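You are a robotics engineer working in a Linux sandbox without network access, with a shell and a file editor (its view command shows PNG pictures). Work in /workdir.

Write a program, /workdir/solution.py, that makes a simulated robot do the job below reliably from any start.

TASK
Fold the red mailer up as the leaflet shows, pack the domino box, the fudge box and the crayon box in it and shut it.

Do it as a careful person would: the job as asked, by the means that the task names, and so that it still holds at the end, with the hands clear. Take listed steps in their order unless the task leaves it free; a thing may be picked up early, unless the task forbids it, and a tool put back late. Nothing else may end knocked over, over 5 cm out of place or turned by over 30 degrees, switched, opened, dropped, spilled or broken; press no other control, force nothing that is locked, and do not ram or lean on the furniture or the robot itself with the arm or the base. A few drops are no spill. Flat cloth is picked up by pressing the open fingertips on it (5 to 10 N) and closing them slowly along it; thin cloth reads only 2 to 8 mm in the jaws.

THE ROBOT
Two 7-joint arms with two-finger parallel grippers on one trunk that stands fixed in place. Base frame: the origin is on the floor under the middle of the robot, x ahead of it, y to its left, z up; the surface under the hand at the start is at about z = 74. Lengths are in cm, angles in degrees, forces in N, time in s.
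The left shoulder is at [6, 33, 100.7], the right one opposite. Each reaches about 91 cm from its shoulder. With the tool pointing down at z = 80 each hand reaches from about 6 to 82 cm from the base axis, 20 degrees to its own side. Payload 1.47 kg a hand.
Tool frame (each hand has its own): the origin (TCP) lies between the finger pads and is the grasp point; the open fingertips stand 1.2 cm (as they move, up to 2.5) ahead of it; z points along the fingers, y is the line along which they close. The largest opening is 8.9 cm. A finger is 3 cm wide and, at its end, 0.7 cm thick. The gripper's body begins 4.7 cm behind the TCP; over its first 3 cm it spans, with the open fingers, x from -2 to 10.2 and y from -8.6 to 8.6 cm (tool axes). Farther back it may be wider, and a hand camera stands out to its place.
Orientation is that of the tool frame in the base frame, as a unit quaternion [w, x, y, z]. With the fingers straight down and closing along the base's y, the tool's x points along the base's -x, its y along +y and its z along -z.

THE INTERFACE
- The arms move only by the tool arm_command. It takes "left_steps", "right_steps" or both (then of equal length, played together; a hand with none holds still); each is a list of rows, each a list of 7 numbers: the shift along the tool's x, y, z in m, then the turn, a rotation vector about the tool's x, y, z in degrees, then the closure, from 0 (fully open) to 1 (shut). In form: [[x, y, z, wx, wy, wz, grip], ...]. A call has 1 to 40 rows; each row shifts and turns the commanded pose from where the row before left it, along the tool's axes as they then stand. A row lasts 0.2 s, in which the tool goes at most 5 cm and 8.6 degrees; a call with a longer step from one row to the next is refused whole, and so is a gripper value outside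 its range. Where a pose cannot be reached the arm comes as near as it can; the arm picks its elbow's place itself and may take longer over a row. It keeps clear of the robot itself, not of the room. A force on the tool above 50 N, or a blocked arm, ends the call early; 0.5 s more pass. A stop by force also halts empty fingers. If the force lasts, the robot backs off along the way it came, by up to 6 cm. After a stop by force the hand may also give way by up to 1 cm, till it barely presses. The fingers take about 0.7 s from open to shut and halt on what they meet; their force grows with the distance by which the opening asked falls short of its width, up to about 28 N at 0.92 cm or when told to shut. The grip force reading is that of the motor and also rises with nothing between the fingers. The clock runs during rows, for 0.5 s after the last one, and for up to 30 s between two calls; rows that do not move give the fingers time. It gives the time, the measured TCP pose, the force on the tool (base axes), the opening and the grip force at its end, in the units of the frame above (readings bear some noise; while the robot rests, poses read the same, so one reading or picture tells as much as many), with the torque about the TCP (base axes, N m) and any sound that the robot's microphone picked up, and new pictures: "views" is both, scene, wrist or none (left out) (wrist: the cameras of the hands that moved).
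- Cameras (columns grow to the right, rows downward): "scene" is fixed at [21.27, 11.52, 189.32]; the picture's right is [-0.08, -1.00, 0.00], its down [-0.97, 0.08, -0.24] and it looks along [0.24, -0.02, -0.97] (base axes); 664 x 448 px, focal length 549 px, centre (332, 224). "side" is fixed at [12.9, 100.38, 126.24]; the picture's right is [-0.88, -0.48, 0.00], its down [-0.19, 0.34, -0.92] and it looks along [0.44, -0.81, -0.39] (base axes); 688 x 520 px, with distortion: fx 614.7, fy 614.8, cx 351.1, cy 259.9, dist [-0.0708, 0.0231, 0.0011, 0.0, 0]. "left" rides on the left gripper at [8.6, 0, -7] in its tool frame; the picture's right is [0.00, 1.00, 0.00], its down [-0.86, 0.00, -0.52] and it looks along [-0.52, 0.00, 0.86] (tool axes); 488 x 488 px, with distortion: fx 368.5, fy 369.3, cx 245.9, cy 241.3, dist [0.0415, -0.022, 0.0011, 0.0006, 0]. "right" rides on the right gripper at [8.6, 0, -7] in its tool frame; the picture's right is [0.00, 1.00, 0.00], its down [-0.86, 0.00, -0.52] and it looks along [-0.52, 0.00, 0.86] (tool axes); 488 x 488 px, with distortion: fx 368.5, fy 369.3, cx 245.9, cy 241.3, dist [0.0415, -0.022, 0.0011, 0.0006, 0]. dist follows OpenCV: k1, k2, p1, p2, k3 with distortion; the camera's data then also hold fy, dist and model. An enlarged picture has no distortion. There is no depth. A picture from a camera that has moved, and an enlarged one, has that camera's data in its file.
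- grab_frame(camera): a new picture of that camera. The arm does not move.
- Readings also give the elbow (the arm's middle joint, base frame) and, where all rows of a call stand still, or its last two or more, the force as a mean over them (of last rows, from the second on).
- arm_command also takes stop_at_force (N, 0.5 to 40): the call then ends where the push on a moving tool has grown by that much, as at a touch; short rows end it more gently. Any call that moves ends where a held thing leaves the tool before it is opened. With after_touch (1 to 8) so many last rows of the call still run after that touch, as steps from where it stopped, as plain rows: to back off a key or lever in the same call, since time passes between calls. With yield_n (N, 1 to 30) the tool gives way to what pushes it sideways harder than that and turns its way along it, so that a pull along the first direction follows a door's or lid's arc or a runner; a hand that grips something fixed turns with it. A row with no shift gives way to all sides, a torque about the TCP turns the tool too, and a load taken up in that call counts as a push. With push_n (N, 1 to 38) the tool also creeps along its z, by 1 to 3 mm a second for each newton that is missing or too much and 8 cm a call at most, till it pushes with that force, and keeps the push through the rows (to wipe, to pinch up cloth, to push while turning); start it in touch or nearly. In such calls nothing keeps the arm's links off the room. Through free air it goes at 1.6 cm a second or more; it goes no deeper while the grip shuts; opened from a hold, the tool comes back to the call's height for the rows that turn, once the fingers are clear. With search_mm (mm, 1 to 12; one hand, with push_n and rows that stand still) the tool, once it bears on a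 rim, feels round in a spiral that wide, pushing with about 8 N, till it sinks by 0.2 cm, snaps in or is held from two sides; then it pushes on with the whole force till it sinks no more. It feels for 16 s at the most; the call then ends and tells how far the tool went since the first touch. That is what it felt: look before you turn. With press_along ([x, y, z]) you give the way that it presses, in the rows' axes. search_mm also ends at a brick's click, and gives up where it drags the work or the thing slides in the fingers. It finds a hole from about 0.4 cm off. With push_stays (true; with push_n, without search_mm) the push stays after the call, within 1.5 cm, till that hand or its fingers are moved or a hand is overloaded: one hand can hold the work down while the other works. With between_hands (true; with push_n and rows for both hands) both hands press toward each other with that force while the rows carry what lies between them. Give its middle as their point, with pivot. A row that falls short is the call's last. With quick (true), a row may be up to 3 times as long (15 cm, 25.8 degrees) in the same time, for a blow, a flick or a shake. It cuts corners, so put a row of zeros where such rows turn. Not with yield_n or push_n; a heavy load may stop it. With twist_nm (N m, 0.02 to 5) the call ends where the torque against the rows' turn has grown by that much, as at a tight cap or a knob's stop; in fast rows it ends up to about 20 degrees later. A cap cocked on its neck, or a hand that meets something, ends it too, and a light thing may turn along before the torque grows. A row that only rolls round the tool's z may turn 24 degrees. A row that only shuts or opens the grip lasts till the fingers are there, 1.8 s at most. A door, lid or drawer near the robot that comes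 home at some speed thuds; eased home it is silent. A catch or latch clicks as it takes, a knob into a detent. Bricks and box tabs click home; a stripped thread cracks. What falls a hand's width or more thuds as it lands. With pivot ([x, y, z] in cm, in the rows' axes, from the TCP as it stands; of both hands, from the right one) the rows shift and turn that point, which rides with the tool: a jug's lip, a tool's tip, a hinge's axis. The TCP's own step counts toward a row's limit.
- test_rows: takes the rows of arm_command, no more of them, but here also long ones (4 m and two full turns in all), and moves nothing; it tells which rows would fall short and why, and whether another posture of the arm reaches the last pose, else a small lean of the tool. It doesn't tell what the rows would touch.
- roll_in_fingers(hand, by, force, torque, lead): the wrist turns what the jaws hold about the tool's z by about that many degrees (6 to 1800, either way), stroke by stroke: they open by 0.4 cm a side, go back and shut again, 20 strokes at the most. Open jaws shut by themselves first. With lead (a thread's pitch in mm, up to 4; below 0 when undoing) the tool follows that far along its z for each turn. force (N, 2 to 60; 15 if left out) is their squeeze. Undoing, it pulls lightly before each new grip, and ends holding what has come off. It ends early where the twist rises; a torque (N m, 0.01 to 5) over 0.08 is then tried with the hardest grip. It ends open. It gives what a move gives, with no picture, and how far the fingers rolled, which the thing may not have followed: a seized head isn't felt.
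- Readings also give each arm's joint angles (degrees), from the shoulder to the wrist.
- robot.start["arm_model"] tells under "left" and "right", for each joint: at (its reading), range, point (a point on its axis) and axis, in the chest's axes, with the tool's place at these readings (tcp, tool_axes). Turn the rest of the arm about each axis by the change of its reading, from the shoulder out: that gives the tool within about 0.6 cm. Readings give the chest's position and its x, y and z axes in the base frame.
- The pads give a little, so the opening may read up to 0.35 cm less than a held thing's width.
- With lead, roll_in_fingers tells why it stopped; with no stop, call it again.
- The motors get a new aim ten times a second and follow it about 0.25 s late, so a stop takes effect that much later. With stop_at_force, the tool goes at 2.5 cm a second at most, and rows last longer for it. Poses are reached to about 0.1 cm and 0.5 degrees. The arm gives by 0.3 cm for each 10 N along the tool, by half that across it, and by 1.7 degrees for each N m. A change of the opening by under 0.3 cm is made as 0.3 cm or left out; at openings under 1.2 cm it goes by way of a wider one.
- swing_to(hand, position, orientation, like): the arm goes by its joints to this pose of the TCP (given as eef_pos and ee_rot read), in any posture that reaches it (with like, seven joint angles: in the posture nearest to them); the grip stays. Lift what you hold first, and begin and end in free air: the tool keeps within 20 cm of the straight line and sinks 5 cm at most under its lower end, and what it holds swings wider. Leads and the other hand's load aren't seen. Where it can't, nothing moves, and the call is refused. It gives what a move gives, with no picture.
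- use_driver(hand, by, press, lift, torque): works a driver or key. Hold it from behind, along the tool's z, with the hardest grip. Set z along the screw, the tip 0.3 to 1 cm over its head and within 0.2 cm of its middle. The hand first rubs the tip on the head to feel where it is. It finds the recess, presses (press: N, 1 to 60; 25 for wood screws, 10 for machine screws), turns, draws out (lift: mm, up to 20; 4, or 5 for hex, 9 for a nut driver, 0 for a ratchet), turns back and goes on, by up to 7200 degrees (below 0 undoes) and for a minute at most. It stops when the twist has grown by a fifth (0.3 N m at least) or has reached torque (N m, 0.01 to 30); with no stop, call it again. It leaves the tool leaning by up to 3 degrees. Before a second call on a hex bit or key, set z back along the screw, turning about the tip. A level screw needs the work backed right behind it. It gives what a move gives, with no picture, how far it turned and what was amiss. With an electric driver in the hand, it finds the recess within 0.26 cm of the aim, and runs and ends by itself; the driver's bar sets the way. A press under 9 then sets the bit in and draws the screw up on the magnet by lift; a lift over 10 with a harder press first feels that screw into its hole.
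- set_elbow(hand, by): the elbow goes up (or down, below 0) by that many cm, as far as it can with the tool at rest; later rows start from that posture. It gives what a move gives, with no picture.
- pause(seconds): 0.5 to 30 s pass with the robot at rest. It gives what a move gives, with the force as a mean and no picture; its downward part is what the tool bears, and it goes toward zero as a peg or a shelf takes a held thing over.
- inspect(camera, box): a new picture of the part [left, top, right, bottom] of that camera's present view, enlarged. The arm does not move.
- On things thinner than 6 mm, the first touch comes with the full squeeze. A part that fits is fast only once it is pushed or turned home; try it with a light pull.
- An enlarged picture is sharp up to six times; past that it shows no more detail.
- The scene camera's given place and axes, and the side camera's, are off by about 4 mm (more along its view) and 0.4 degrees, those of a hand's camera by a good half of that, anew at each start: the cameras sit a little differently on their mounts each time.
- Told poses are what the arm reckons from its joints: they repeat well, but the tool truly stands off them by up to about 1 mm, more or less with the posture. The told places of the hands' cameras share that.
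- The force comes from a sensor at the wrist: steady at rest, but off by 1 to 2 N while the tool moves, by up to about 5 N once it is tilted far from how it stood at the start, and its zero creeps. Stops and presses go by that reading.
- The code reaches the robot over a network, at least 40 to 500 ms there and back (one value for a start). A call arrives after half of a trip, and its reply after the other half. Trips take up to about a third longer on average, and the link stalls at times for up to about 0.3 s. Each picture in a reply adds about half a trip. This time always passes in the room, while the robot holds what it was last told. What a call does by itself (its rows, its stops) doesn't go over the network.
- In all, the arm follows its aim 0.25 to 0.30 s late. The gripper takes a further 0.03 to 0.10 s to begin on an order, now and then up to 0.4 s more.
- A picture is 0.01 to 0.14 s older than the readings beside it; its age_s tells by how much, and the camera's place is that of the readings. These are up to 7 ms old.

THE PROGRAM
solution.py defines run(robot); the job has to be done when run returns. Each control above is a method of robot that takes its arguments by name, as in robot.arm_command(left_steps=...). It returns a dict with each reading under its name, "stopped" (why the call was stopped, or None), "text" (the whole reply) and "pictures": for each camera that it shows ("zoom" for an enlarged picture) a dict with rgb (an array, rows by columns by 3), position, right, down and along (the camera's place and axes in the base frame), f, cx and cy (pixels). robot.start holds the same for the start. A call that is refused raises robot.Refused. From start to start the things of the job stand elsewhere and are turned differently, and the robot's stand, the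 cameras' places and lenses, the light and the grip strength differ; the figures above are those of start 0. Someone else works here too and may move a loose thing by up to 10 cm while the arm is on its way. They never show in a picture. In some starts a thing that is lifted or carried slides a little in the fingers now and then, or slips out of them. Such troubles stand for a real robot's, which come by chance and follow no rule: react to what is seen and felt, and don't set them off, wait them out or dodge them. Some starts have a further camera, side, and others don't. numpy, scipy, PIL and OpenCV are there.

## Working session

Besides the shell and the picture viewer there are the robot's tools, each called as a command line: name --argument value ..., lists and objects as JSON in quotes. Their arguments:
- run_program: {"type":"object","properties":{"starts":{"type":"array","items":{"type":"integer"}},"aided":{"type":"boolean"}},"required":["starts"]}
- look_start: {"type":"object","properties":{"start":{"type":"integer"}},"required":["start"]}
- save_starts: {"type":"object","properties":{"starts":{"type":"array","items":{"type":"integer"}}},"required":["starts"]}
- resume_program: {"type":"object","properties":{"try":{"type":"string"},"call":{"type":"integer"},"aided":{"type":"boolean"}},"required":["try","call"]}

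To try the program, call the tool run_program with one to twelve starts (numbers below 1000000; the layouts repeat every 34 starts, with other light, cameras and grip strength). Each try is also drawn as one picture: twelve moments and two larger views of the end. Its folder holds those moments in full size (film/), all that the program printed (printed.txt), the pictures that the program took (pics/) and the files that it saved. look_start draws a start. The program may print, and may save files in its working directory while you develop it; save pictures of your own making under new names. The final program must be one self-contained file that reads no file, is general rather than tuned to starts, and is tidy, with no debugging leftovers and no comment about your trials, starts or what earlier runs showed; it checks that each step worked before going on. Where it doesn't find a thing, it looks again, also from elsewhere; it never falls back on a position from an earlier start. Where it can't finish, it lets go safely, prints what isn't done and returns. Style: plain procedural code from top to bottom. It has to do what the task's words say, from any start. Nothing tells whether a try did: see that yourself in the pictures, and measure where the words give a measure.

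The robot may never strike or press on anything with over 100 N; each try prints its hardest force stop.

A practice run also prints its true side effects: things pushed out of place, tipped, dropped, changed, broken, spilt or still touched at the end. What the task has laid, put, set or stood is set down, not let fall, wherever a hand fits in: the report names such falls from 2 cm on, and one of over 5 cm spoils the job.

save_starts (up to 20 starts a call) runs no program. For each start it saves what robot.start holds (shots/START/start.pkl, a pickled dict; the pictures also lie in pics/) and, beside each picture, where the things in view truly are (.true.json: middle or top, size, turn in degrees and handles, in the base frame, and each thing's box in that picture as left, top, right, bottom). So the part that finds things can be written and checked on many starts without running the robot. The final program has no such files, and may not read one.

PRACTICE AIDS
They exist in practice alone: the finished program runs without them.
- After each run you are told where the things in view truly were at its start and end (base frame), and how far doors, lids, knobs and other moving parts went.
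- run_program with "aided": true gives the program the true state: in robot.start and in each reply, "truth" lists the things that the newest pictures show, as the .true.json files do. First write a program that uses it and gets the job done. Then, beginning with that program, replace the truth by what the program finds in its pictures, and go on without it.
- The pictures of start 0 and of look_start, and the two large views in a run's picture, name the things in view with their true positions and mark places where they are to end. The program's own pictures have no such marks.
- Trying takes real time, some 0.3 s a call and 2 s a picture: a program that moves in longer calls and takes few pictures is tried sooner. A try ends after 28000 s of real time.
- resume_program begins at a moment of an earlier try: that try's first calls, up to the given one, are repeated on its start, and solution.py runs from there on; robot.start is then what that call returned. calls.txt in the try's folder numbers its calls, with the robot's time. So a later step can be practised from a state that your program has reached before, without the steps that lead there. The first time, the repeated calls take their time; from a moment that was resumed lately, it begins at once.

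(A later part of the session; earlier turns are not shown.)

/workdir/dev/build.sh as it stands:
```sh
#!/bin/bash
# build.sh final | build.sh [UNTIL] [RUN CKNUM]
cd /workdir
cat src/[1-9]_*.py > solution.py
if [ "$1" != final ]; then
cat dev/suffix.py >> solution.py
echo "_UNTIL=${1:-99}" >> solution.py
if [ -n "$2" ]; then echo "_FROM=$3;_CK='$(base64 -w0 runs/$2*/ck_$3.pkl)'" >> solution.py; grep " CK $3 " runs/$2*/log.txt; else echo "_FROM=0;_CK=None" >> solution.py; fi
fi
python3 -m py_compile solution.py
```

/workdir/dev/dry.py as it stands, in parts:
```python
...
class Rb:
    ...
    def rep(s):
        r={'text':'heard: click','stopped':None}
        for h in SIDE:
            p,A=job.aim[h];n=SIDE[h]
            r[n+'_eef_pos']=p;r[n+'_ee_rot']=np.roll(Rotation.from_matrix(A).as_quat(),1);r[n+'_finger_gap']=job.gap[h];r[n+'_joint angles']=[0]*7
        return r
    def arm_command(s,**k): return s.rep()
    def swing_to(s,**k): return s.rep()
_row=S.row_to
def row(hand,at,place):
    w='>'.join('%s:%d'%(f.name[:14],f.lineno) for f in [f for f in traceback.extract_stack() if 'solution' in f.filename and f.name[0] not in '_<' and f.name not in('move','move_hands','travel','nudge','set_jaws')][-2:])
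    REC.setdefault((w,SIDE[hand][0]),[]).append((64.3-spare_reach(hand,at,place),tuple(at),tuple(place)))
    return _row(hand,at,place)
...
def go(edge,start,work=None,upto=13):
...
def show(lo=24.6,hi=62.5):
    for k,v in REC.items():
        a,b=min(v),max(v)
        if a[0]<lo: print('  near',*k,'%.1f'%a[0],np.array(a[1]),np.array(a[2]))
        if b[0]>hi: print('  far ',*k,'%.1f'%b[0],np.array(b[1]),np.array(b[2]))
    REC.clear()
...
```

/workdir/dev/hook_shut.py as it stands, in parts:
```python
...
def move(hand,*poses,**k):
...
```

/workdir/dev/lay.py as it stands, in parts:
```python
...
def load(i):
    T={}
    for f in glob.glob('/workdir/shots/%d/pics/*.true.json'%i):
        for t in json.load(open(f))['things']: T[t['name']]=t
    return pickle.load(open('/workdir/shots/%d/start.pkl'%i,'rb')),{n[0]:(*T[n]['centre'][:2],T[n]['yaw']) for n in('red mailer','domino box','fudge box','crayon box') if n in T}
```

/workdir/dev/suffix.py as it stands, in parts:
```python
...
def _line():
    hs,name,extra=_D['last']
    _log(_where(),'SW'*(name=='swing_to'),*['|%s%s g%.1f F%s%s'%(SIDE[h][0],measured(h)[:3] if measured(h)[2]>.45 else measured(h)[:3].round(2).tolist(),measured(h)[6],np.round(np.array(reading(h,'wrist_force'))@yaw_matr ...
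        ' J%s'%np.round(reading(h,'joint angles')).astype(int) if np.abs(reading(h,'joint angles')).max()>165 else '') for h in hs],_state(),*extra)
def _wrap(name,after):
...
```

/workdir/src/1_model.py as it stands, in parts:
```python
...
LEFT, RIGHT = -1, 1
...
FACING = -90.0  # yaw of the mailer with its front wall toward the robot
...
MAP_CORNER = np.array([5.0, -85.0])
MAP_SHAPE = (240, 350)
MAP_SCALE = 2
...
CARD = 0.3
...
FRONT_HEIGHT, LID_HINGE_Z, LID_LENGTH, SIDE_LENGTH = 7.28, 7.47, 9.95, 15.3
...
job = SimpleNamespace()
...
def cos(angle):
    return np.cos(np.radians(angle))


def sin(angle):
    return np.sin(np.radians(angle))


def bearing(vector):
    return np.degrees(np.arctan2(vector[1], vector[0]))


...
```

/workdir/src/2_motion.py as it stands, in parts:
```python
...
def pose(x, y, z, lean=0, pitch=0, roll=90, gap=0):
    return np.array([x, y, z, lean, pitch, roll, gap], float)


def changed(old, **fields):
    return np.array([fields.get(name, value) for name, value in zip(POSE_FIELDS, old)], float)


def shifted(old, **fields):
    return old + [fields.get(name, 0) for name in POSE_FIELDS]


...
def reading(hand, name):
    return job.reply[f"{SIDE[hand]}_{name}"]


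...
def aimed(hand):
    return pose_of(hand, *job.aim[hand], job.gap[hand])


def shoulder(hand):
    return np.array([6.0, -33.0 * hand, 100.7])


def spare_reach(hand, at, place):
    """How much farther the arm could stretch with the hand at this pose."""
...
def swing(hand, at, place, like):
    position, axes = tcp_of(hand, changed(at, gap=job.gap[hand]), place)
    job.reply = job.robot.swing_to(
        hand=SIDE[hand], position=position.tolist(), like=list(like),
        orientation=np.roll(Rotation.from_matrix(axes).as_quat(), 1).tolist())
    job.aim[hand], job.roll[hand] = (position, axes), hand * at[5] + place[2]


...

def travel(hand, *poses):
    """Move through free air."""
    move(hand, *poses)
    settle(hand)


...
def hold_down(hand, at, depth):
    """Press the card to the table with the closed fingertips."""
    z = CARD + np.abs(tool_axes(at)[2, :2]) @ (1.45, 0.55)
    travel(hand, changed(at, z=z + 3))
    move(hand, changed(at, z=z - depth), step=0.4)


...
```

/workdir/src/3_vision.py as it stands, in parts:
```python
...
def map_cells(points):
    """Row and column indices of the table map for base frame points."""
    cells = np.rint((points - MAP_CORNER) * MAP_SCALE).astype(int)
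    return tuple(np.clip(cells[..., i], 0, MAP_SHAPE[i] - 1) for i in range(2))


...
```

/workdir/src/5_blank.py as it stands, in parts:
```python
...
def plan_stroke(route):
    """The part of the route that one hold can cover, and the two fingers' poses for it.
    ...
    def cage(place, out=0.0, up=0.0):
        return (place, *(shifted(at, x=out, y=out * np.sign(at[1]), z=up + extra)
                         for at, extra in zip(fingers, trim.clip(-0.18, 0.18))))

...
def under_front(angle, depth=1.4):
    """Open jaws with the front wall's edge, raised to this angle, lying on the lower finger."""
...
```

```bash
cd /workdir && cat dev/rep.py && python3 - <<'E'
import sys;sys.path.insert(0,'/workdir/dev')
from rep import rep
rep(1,'FRONT_HEIGHT, LID_HINGE_Z, LID_LENGTH, SIDE_LENGTH = 7.28, 7.47, 9.95, 15.3','FRONT_HEIGHT, LID_HINGE_Z, LID_LENGTH = 7.28, 7.47, 9.95',
 'UPRIGHT_ELBOW = [-21, -14, -9, 123, -2, 70, -110]\n','UPRIGHT_ELBOW = [-21, -14, -9, 123, -2, 70, -110]\nARM_FOLDED, ARM_STRETCHED = 20.5, 64.3  # from the shoulder to the wrist\n')
rep(2,'''    """How much farther the arm could stretch with the hand at this pose."""''','''    """How much farther the arm could stretch, or fold up, with the hand at this pose."""''',
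'''    return 64.3 - np.hypot(along - 25.5, across - 7.6)
''','''    to_wrist = np.hypot(along - 25.5, across - 7.6)
    return min(ARM_STRETCHED - to_wrist, to_wrist - ARM_FOLDED)


def within_reach(hand, at):
    """A pose in free air, moved aside if the arm would be near its limits there."""
    options = [shifted(at, x=x, y=y) for x, y in itertools.product((0, -5, 5), repeat=2)]
    return max(options, key=lambda option: min(1.5, spare_reach(hand, option, job.place)))
''',
'move(hand, changed(aimed(hand), z=height))','move(hand, within_reach(hand, changed(aimed(hand), z=height)))')
rep(3,'''def map_cells(points):
    """Row and column indices of the table map for base frame points."""
    cells = np.rint((points - MAP_CORNER) * MAP_SCALE).astype(int)
    return tuple(np.clip(cells[..., i], 0, MAP_SHAPE[i] - 1) for i in range(2))


''','')
rep(5,'OVERHANG, work_place[1], FACING)','OVERHANG, 0.5, FACING)',
'''        travel(hand, at)
    if not''','''        travel(hand, within_reach(hand, changed(at, z=20)), at)
    if not''',
'cage(job.place, 0.6, 0.1), cage(job.place, 1.2, 6)]','cage(job.place, 0.6, 0.1), cage(job.place, 0.6, 6)]',
'''            travel(LEFT, pose(12, 2, 6, lean=40, roll=0))
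            travel(RIGHT, shifted(under_front(0), y=-1.6, z=6))
            hold_down(LEFT, pose(3, -1, 0, lean=40, roll=0), 0.7)
''','''            above_edge = shifted(under_front(0), y=-1.6, z=6)
            travel(LEFT, pose(12, 6, 6, lean=20, roll=0))
            travel(RIGHT, changed(above_edge, pitch=0), above_edge)
            hold_down(LEFT, pose(3, -1, 0, lean=40, pitch=10, roll=0), 0.7)
''',
'''                CARD / 2 + 20 * sin(angle) - off * cos(angle), lean=55, roll=0)''',
'''                CARD / 2 + 20 * sin(angle) - off * cos(angle),
                lean=55, pitch=np.interp(angle, (14, 40), (-10, 0)), roll=0)''')
E
dev/build.sh final; sed -i 's/(64.3-spare_reach(hand,at,place),/(wd(hand,at,place),/; s/^_row=S.row_to/def wd(hand,at,place):\n    p,A=tcp_of(hand,at,place);arm=p-shoulder(hand);al=arm@A[:,2];return np.hypot(al-25.5,np.linalg.norm(arm-al*A[:,2])-7.6)\n_row=S.row_to/' dev/dry.py; python3 dev/dry.py
python3 - <<'E'
import sys;sys.path.insert(0,'/workdir/dev')
from dry import *
import json,glob
E={0:23.8,1:23.9,15:24.4,18:24.5,31:24.6,27:32.2,21:33.8,26:33.8,14:34.2,5:34.3,30:34.6,32:34.7,9:34.8,10:39.2,2:39.3,3:39.5,7:39.6,25:39.6,11:39.8,13:44.8}
for s in range(34):
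    T=json.load(open(glob.glob('/workdir/shots/%d/pics/*scene*.true.json'%s)[0]));T=T if isinstance(T,list) else T.get('things',T)
    m=[t for t in T if t['name']=='red mailer'][0]
    _sb=S.slide_blank
    used=[]
    def sb(route):
        st,f=plan_stroke(route);used.append([x[6] for x in f])
        r=_sb(route);job.mailer=route[len(st)-1];return r
    S.slide_blank=sb
    go(E.get(s,29.5),(*m['centre'][:2],m['yaw']),None,1);S.slide_blank=_sb
    print(s,np.array(used).ravel(),end=' ');show(22.1,63)
E
```

```text
def rep(f,*pairs):
    import glob
    f=glob.glob('/workdir/src/%d_*'%f)[0] if isinstance(f,int) else f
    s=open(f).read()
    for a,b in zip(pairs[::2],pairs[1::2]):
        if isinstance(a,tuple):
            i=s.index(a[0]);j=s.index(a[1],i);s=s[:i]+b+s[j:]
        else:
            assert a in s,a
            s=s.replace(a,b)
    open(f,'w').write(s)
23.8 (38, 5, -86) None
  near lay_blank_read:930>slide_blank:892 r 21.2 [ 29.  -11.9  13.6   1.9   0.   31.7   6.5] [ 38.   5. -86.]
  near lay_blank_read:930>slide_blank:903 r 23.1 [ 8.6 -7.   0.3  3.   0.   0.   8.5] [ 33.2   0.  -90. ]
  near lay_blank_read:930>slide_blank:904 r 22.0 [ 9.5 -7.8  3.4  3.   0.   0.   8.5] [ 33.2   0.  -90. ]
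  near lay_blank_read:931 l 21.8 [12.  2.  6. 40.  0.  0.  0.] [ 33.2   0.  -90. ]
  near lay_blank_read:932 r 20.2 [  6.5  -9.5   6.5   1.4 -19.6  47.6   7.2] [ 33.2   0.  -90. ]
  near lay_blank_read:933>hold_down:365 l 21.3 [ 7.5  0.5  4.8 40.   0.   0.   0. ] [ 33.2   0.  -90. ]
  near lay_blank_read:933>hold_down:366 l 21.9 [ 3.  -1.   3.3 40.   0.   0.   0. ] [ 33.2   0.  -90. ]
  near raise_front:955 r 21.9 [  3.5 -10.8   4.9   0.  -37.   90.    6. ] [ 33.2   0.  -90. ]
  near raise_front:956 r 22.0 [  3.5  -8.4   4.1   0.  -37.   90.    6. ] [ 33.2   0.  -90. ]
  near raise_front:957 r 22.8 [  3.5  -6.2   1.9   0.  -30.   90.    3. ] [ 33.2   0.  -90. ]
  near raise_front:958>pinch:358 r 22.8 [  3.5  -6.1   1.9   0.  -30.   90.    0. ] [ 33.2   0.  -90. ]
  near raise_front:958>pinch:359 r 22.8 [  3.5  -6.1   2.    0.  -30.   90.    0. ] [ 33.2   0.  -90. ]
  near raise_front:959 l 22.0 [ 3.  -1.   2.5 40.   0.   0.   0. ] [ 33.2   0.  -90. ]
  near raise_front:960 l 22.9 [ 3.  -1.   2.5 40.   0.   0.   0. ] [ 34.2   0.  -90. ]
  near raise_front:960 r 23.1 [  3.5  -6.1   2.    0.  -30.   90.    0. ] [ 34.2   0.  -90. ]
  near raise_back:990 r 24.5 [ 3.5 -9.8 13.5 55.   0.   0.   0. ] [ 47.   0. -90.]
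23.8 (38, 5, -100) None
  near lay_blank_read:930>slide_blank:892 l 20.6 [ 19.8 -11.9  11.3   2.2   0.   20.    7.1] [  38.    5. -100.]
  near lay_blank_read:930>slide_blank:895 l 22.7 [ 9.8 -8.2  1.   3.   0.   0.   8.5] [  38.    5. -100.]
  near lay_blank_read:930>slide_blank:897 l 22.6 [ 9.8 -8.2  0.3  3.   0.   0.   8.5] [  38.    5. -100.]
  near lay_blank_read:930>slide_blank:900 l 22.9 [ 9.6 -7.9  0.3  3.   0.   0.   8.5] [  38.    5. -100.]
  near lay_blank_read:930>slide_blank:903 l 23.1 [ 8.6 -7.   0.3  3.   0.   0.   8.5] [ 33.2   0.  -90. ]
  near lay_blank_read:930>slide_blank:904 l 22.0 [ 9.5 -7.8  3.4  3.   0.   0.   8.5] [ 33.2   0.  -90. ]
  near lay_blank_read:931 l 19.9 [11.1 -2.1  6.1 25.2  0.   0.   3.4] [ 33.2   0.  -90. ]
  near lay_blank_read:932 r 20.9 [  5.4  -6.3   6.6   1.2 -28.3  68.8   5.8] [ 33.2   0.  -90. ]
  near lay_blank_read:933>hold_down:365 l 21.3 [ 7.5  0.5  4.8 40.   0.   0.   0. ] [ 33.2   0.  -90. ]
  near lay_blank_read:933>hold_down:366 l 21.9 [ 3.  -1.   3.3 40.   0.   0.   0. ] [ 33.2   0.  -90. ]
29.3 (47, 0, -140) (47, -2)
  near lay_blank_read:932 r 20.4 [  4.   -9.7   6.7   0.3 -34.8  84.7   5.9] [ 38.7  -2.  -90. ]
  near raise_front:955 r 20.5 [  3.5 -10.8   5.8   0.  -37.   90.    6. ] [ 38.7  -2.  -90. ]
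  near raise_front:956 r 21.1 [  3.5  -8.8   3.2   0.  -37.   90.    6. ] [ 38.7  -2.  -90. ]
  near raise_front:957 r 22.9 [  3.5  -6.2   1.9   0.  -30.   90.    3. ] [ 38.7  -2.  -90. ]
  near raise_front:958>pinch:358 r 22.9 [  3.5  -6.1   1.9   0.  -30.   90.    0. ] [ 38.7  -2.  -90. ]
  near raise_front:958>pinch:359 r 22.9 [  3.5  -6.1   2.    0.  -30.   90.    0. ] [ 38.7  -2.  -90. ]
  near raise_front:960 r 23.3 [  3.5  -6.1   2.    0.  -30.   90.    0. ] [ 39.6  -2.  -90. ]
  near raise_back:990 r 24.1 [ 3.5 -9.8 13.5 55.   0.   0.   0. ] [ 47.  -2. -90.]
34 (47, 0, -140) (47, 0)
  near lay_blank_read:932 r 23.7 [  3.5 -10.8   6.7   0.  -37.   90.    6. ] [ 43.4   0.  -90. ]
  near raise_front:955 r 23.7 [  3.5 -10.8   5.8   0.  -37.   90.    6. ] [ 43.4   0.  -90. ]
44.8 (56, 0, -109) None
  far  raise_back:979 r 62.9 [ 3.5 -3.7  1.6  0.  45.  90.   0. ] [ 52.   0. -90.]
  far  raise_back:988 r 65.0 [16.  26.4  9.7 55.   0.   0.   0. ] [ 52.   0. -90.]
  far  raise_back:989 r 64.8 [15.  26.2  8.4 55.   0.   0.   0. ] [ 52.   0. -90.]
  far  raise_back:990 r 64.6 [ 3.5 25.3  2.4 55.   0.   0.   0. ] [ 52.   0. -90.]
0 [5.  5.  8.5 5. ]   near lay_blank_read:930>slide_blank:892 r 22.0 [18.  36.  15.7  2.6  0.  84.1  5. ] [  44.1   10.  -175.9]
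  near lay_blank_read:930>slide_blank:904 l 21.6 [11.2  7.8  3.4  5.   0.   0.   5. ] [44.1 10.   4.1]
  near lay_blank_read:931 l 19.9 [11.1 -2.1  6.1 25.2  0.   0.   3.4] [ 33.2   0.  -90. ]
  near lay_blank_read:932 r 20.9 [  5.4  -6.3   6.6   1.2 -28.3  68.8   5.8] [ 33.2   0.  -90. ]
  near lay_blank_read:933>hold_down:365 l 21.3 [ 7.5  0.5  4.8 40.   0.   0.   0. ] [ 33.2   0.  -90. ]
  near lay_blank_read:933>hold_down:366 l 21.9 [ 3.  -1.   3.3 40.   0.   0.   0. ] [ 33.2   0.  -90. ]
1 [5.  8.5]   near lay_blank_read:930>slide_blank:892 r 21.4 [ 30.9 -12.4  14.2   1.8   0.   34.4   6.3] [ 38.3   5.7 -86. ]
  near lay_blank_read:930>slide_blank:904 r 22.1 [ 9.5 -7.8  3.4  3.   0.   0.   8.5] [ 33.3   0.  -90. ]
  near lay_blank_read:931 l 21.9 [12.  2.  6. 40.  0.  0.  0.] [ 33.3   0.  -90. ]
  near lay_blank_read:932 r 20.2 [  6.5  -9.5   6.5   1.4 -19.6  47.6   7.2] [ 33.3   0.  -90. ]
  near lay_blank_read:933>hold_down:365 l 21.4 [ 7.5  0.5  4.8 40.   0.   0.   0. ] [ 33.3   0.  -90. ]
  near lay_blank_read:933>hold_down:366 l 22.0 [ 3.  -1.   3.3 40.   0.   0.   0. ] [ 33.3   0.  -90. ]
2 [5. 5.] 3 [5. 5.] 4 [5. 5. 5. 5.] 5 [5. 5. 5. 5.] 6 [5. 5.] 7 [5. 5.] 8 [5. 5.] 9 [5. 5.] 10 [5. 5.] 11 [5. 5.] 12 [5. 5.]   near lay_blank_read:932 r 21.3 [  6.3  -9.9   6.6   1.8 -23.9  58.2   5.6] [ 38.9   0.  -90. ]
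13 [5. 5.] 14 [5. 5.] 15 [5.  8.5]   near lay_blank_read:932 r 20.4 [  6.5  -9.5   6.5   1.4 -19.6  47.6   7.2] [ 33.8   0.  -90. ]
  near lay_blank_read:933>hold_down:365 l 21.9 [ 7.5  0.5  4.8 40.   0.   0.   0. ] [ 33.8   0.  -90. ]
16 [5. 5.]   near lay_blank_read:932 r 21.3 [  6.3  -9.9   6.6   1.8 -23.9  58.2   5.6] [ 38.9   0.  -90. ]
17 [5. 5. 5. 5.] 18 [5.  5.  5.  8.5]   near lay_blank_read:930>slide_blank:892 l 20.1 [14.9 21.4 12.3  3.5  0.  53.8  5. ] [43.7  5.  -3.2]
  near lay_blank_read:932 r 20.4 [  6.5  -9.5   6.5   1.4 -19.6  47.6   7.2] [ 33.9   0.  -90. ]
  near lay_blank_read:933>hold_down:365 l 22.0 [ 7.5  0.5  4.8 40.   0.   0.   0. ] [ 33.9   0.  -90. ]
19 [5. 5.] 20 [5. 5.] 21 [8.5 5. ] 22 [5. 5. 5. 5.]   near lay_blank_read:932 r 21.3 [  6.3  -9.9   6.6   1.8 -23.9  58.2   5.6] [ 38.9   0.  -90. ]Traceback (most recent call last):
  File "<stdin>", line 24, in <module>
  File "/workdir/dev/rep.py", line 9, in rep
    assert a in s,a
           ^^^^^^
AssertionError:                 CARD / 2 + 20 * sin(angle) - off * cos(angle), lean=55, roll=0)
Traceback (most recent call last):
  File "<stdin>", line 14, in <module>
  File "/workdir/dev/dry.py", line 40, in go
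    if not n.startswith('pack'): f()
                                 ~^^
  File "/workdir/solution.py", line 930, in lay_blank_ready
    elif slide_blank(route):
         ~~~~~~~~~~~^^^^^^^
  File "<stdin>", line 11, in sb
  File "/workdir/solution.py", line 874, in plan_stroke
    fingers.append(options[0])
                   ~~~~~~~^^^
IndexError: list index out of range
```

```bash
cd /workdir && grep -E "slide_blank|route|lay_blank_re:9" runs/066_start23/log.txt | cut -c1-220 | head -30; cat > solution.py <<'E'
import numpy as np
from scipy.spatial.transform import Rotation
def run(robot):
    for h,sg in(('left',1),('right',-1)):
        robot.swing_to(hand=h,position=[30,58*sg,100],orientation=[0,0,1,0],like=[-21,-14,-9,123,-2,70,-110])
    for h,sg in(('left',1),('right',-1)):
        for az in (0,45):
          for j5 in (-60,0,60):
            u=np.array([np.cos(np.radians(az)),-sg*np.sin(np.radians(az)),0])
            p=np.array([6,33*sg,80.])+38*u
            try:
                robot.swing_to(hand=h,position=(p+[0,0,12]).tolist(),orientation=[0,1,0,0],like=[-sg*az-j5,-abs(j5)/2,j5*1.3,130,j5,50,0])
            except Exception as e: print(e);continue
            robot.arm_command(**{h+'_steps':[[0,0,.04,0,0,0,0]]*3})
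            r=robot.arm_command(**{h+'_steps':[[-.005*u[0],.005*u[1],0,0,0,0,0]]*36})
            a=np.array(r[h+'_eef_pos'])-[6,33*sg,100.7]
            print(h,az,j5,'d %.1f'%np.hypot(-a[2]-25.5,np.hypot(*a[:2])-7.6),np.round(r[h+'_joint angles']),[l[60:140] for l in r['text'].split('\n') if 'reach' in l])
            robot.arm_command(**{h+'_steps':[[.03*u[0],-.03*u[1],-.03,0,0,0,0]]*4})
        robot.swing_to(hand=h,position=[30,58*sg,100],orientation=[0,0,1,0],like=[-21,-14,-9,123,-2,70,-110])
E
```

```text
5 lay_blank_re:907>calibrate_sc:683  |l[-0.  4. 24.] g0.0 F[1 0 0] M[ 0.  -3.1] -4 t0 
7 lay_blank_re:907>calibrate_sc:683  |l[-0. -4. 24.] g0.0 F[0 0 0] J[   1  -29    5  138    3   71 -176] M[ 0.  -3.1] -4 t0 
14   route edge 29.5 [ 39.6  28.9 -94.4  39.5  10.4 -94.4  39.5  10.  -90.   38.9   0.  -90. ] work [ 47.   0. -90.]
30   route edge 29.5 [ 39.6  28.9 -94.4  39.5  10.4 -94.4  39.5  10.  -90.   38.9   0.  -90. ] work [ 47.   0. -90.]
46   route edge 29.4 [ 39.6  28.9 -94.4  39.5  10.4 -94.4  39.5  10.  -90.   38.9   0.  -90. ] work [ 47.   0. -90.]
47 lay_blank_re:918>slide_blank:880  |l[11.6 -8.2  6.4] g5.1 F[0 0 0] 
48 lay_blank_re:918>slide_blank:880  |r[11.6  8.3  6.4] g5.1 F[0 1 0] 
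50 lay_blank_re:918>slide_blank:883  |l[11.6 -8.1  1.1] g5.1 F[ 0 -1  0] J[-30 -10  13 166  15  26 -36] |r[11.6  8.2  1.1] g5.1 F[-1  0  0] 
51 lay_blank_re:918>slide_blank:885  |l[11.58, -8.16, 0.36] g5.1 F[0 0 0] J[-30  -8  13 166  15  24 -36] |r[11.56, 8.23, 0.35] g5.1 F[0 0 0] 
53 lay_blank_re:918>slide_blank:888  |l[10.37, -6.96, 0.35] g5.1 F[0 0 0] |r[10.4, 7.0, 0.41] g5.1 F[0 0 0] 
54 lay_blank_re:918>slide_blank:891  |l[10.33, -6.92, 0.28] g4.9 F[0 0 0] J[-19  -9  22 167  22  23 -22] |r[10.4, 6.98, 0.4] g5.1 F[0 0 0] 
55 lay_blank_re:918>slide_blank:891  |l[10.3, -6.87, 0.29] g4.9 F[0 0 0] |r[10.5, 7.05, 0.36] g5.1 F[0 0 0] M[-0.   0.2] 1 t0 
56 lay_blank_re:918>slide_blank:891  |l[10.32, -6.87, 0.31] g4.9 F[0 0 0] J[ -8  -8  36 165  26  20   4] |r[10.46, 7.09, 0.36] g5.1 F[0 0 0] M[0.2 0.1] -1 t0 
57 lay_blank_re:918>slide_blank:891  |l[10.25, -6.8, 0.39] g4.9 F[0 0 0] |r[10.44, 7.08, 0.37] g5.1 F[0 0 0] M[-0.   0.2] 0 t0 
58 lay_blank_re:918>slide_blank:891  |l[10.26, -6.82, 0.43] g4.9 F[ 0 -1  1] |r[10.49, 7.1, 0.35] g5.1 F[0 0 1] 
59 lay_blank_re:918>slide_blank:892  |l[11.5 -8.   6.4] g4.9 F[0 0 0] |r[11.7  8.3  6.3] g5.1 F[0 0 0] 
60 attempt:1369>lay_blank_re:919  |l[12.   2.2  6. ] g0.0 F[ 0 -1  1] 
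61 attempt:1369>lay_blank_re:919 SW |l[11.9  2.   6. ] g0.0 F[ 0 -1  0] 
62 attempt:1369>lay_blank_re:920  |r[  3.6 -10.6   6.8] g6.0 F[0 0 0] 
63 lay_blank_re:921>hold_down:348  |l[ 3.  -1.   3.6] g0.0 F[0 0 0] 
64 lay_blank_re:921>hold_down:349  |l[2.99, -0.97, 0.43] g0.0 F[ 2 -4 13] M[0.  0.2] 0 t0 
```

run_program --starts '[13]' --aided true

```text
start 13: the program ran to its end; ended at 191 s after 52 calls; force stops 0; side effects: none; picture: runs/078_start13/film.png
truly, at the start (base frame, cm): red mailer middle [56.1, 0.1, 74.1], turned -109.0 degrees; domino box middle [55.6, -29.8, 74.8], turned -137.0 degrees; red mailer inside top [56.5, 0.0, 74.3], turned -109.0 degrees; fudge box middle [79.4, 24.9, 74.8], turned 32.0 degrees; crayon box middle [80.9, -35.3, 74.8], turned 108.0 degrees; red mailer right inner wall middle [49.5, -18.6, 74.1], turned to 0.0 degrees (shut 90.0, open 0.0); red mailer right wall top middle [50.8, -14.9, 74.1], turned to 0.0 degrees (shut 90.0, open 0.0); red mailer right outer wall middle [52.1, -11.2, 74.1], turned to -0.0 degrees (shut 90.0, open 0.0); red mailer left front ear middle [51.3, 12.7, 74.1], turned to -0.0 degrees (shut 90.0, open 0.0); red mailer right back ear middle [60.9, -12.4, 74.1], turned to 0.0 degrees (shut 90.0, open 0.0); red mailer front wall middle [47.8, 3.0, 74.1], turned to -0.0 degrees (shut 90.0, open 0.0); red mailer right front ear middle [44.5, -6.7, 74.1], turned to -0.0 degrees (shut 90.0, open 0.0); red mailer left outer wall middle [60.0, 11.5, 74.1], turned to -0.0 degrees (shut 90.0, open 0.0); red mailer left wall top middle [61.4, 15.2, 74.1], turned to 0.0 degrees (shut 90.0, open 0.0); red mailer right lid wing middle [69.2, -14.9, 74.1], turned to 0.0 degrees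 (shut 90.0, open 0.0); red mailer left inner wall middle [62.6, 18.9, 74.1], turned to 0.0 degrees (shut 90.0, open 0.0)
truly, at the end (base frame, cm): red mailer middle [56.1, 0.1, 74.1], turned -109.0 degrees; domino box middle [55.6, -29.8, 74.8], turned -137.0 degrees; red mailer inside top [56.5, 0.0, 74.3], turned -109.0 degrees; fudge box middle [79.4, 24.9, 74.8], turned 32.0 degrees; crayon box middle [80.9, -35.3, 74.8], turned 108.0 degrees
truly, parts that move: red mailer right inner wall turns from 90 (shut) to 0 (open) degrees: 0 at the start, 0 to 0 on the way, 0 at the end; red mailer right wall top turns from 90 (shut) to 0 (open) degrees: 0 at the start, 0 to 0 on the way, 0 at the end; red mailer right outer wall turns from 90 (shut) to 0 (open) degrees: -0 at the start, -0 to -0 on the way, -0 at the end; red mailer left front ear turns from 90 (shut) to 0 (open) degrees: -0 at the start, -0 to -0 on the way, -0 at the end; red mailer right back ear turns from 90 (shut) to 0 (open) degrees: 0 at the start, 0 to 0 on the way, 0 at the end; red mailer front wall turns from 90 (shut) to 0 (open) degrees: -0 at the start, -0 to -0 on the way, -0 at the end; red mailer right front ear turns from 90 (shut) to 0 (open) degrees: -0 at the start, -0 to -0 on the way, -0 at the end; red mailer left outer wall turns from 90 (shut) to 0 (open) degrees: -0 at the start, -0 to -0 on the way, -0 at the end
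left 0 -60 d 13.3 [ 30. -49. -46. 179. -45.  50.  29.] []
left 0 0 d 13.2 [ 13. -43. -22. 181. -23.  42.  14.] []
left 0 60 d 13.4 [-175.   40.  171.  181.   -9.   40.    5.] []
left 45 -60 d 13.5 [ 36. -41.  15. 181.  15.  40.  36.] []
left 45 0 d 13.5 [ 29. -42.  26. 180.  26.  42.  29.] []
left 45 60 d 15.8 [-108.   36.  142.  175.  -34.   40.   68.] ["w 32 (row 32: the arm would meet the robot's body; short by 0.5 cm and 0.0 degre"]
right 0 -60 d 13.4 [ 29. -49. -46. 179. -45.  49.  29.] []
right 0 0 d 13.4 [ 12. -42. -21. 181. -21.  41.  13.] []
right 0 60 d 13.4 [-175.   41.  171.  181.   -9.   40.    6.] []
right 45 -60 d 13.4 [ 70. -46. -39. 180. -39.  46.  70.] []
right 45 0 d 13.4 [ 30. -42.  25. 181.  25.  41.  30.] []
right 45 60 d 13.4 [-122.   42.  158.  181.  -22.   41.   59.] []
```

```bash
cd /workdir; python3 - <<'E'
import sys;sys.path.insert(0,'/workdir/dev')
from rep import rep
rep(1,'ARM_FOLDED, ARM_STRETCHED = 20.5, 64.3','ARM_FOLDED, ARM_STRETCHED = 13.5, 64.3')
rep(2,'''def travel(hand, *poses):''','''def raise_elbow(hand):
    """In free air, put the elbow upright again; a twisted arm can't reach close to the robot."""
    like = np.array(reading(hand, "joint angles"), float)
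    like[[0, 2, 4]] = bearing(job.aim[hand][0] - shoulder(hand)), 0, 0
    with suppress(job.robot.Refused):
        swing(hand, aimed(hand), job.place, like.tolist())


def travel(hand, *poses):''')
rep(5,'OVERHANG, work_place[1], FACING)','OVERHANG, 1, FACING)',
'''        travel(hand, at)
    if not''','''        move(hand, within_reach(hand, changed(at, z=16)))
        raise_elbow(hand)
        travel(hand, at)
    if not''',
'''            travel(LEFT, pose(12, 2, 6, lean=40, roll=0))
            travel(RIGHT, shifted(under_front(0), y=-1.6, z=6))
            hold_down(LEFT, pose(3, -1, 0, lean=40, roll=0), 0.7)
''','''            above_edge = shifted(under_front(0), y=-1.6, z=6)
            travel(LEFT, pose(12, 6, 6, lean=20, roll=0))
            move(RIGHT, changed(above_edge, z=12, pitch=0))
            raise_elbow(RIGHT)
            travel(RIGHT, above_edge)
            hold_down(LEFT, pose(3, -1, 0, lean=40, pitch=10, roll=0), 0.7)
''')
rep(6,'''                CARD / 2 + 20 * sin(angle) - off * cos(angle), lean=55, roll=0)''',
'''                CARD / 2 + 20 * sin(angle) - off * cos(angle),
                lean=55, pitch=np.interp(angle, (14, 40), (-10, 0)), roll=0)''')
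rep('/workdir/dev/suffix.py',"if np.abs(reading(h,'joint angles')).max()>165 else ''","")
E
dev/build.sh final; python3 dev/dry.py | grep -E "far|^[0-9]"; dev/build.sh 3
```

```text
23.8 (38, 5, -86) None
23.8 (38, 5, -100) None
29.3 (47, 0, -140) (47, -2)
34 (47, 0, -140) (47, 0)
44.8 (56, 0, -109) None
  far  raise_back:993 r 62.9 [ 3.5 -3.7  1.6  0.  45.  90.   0. ] [ 52.   0. -90.]
```

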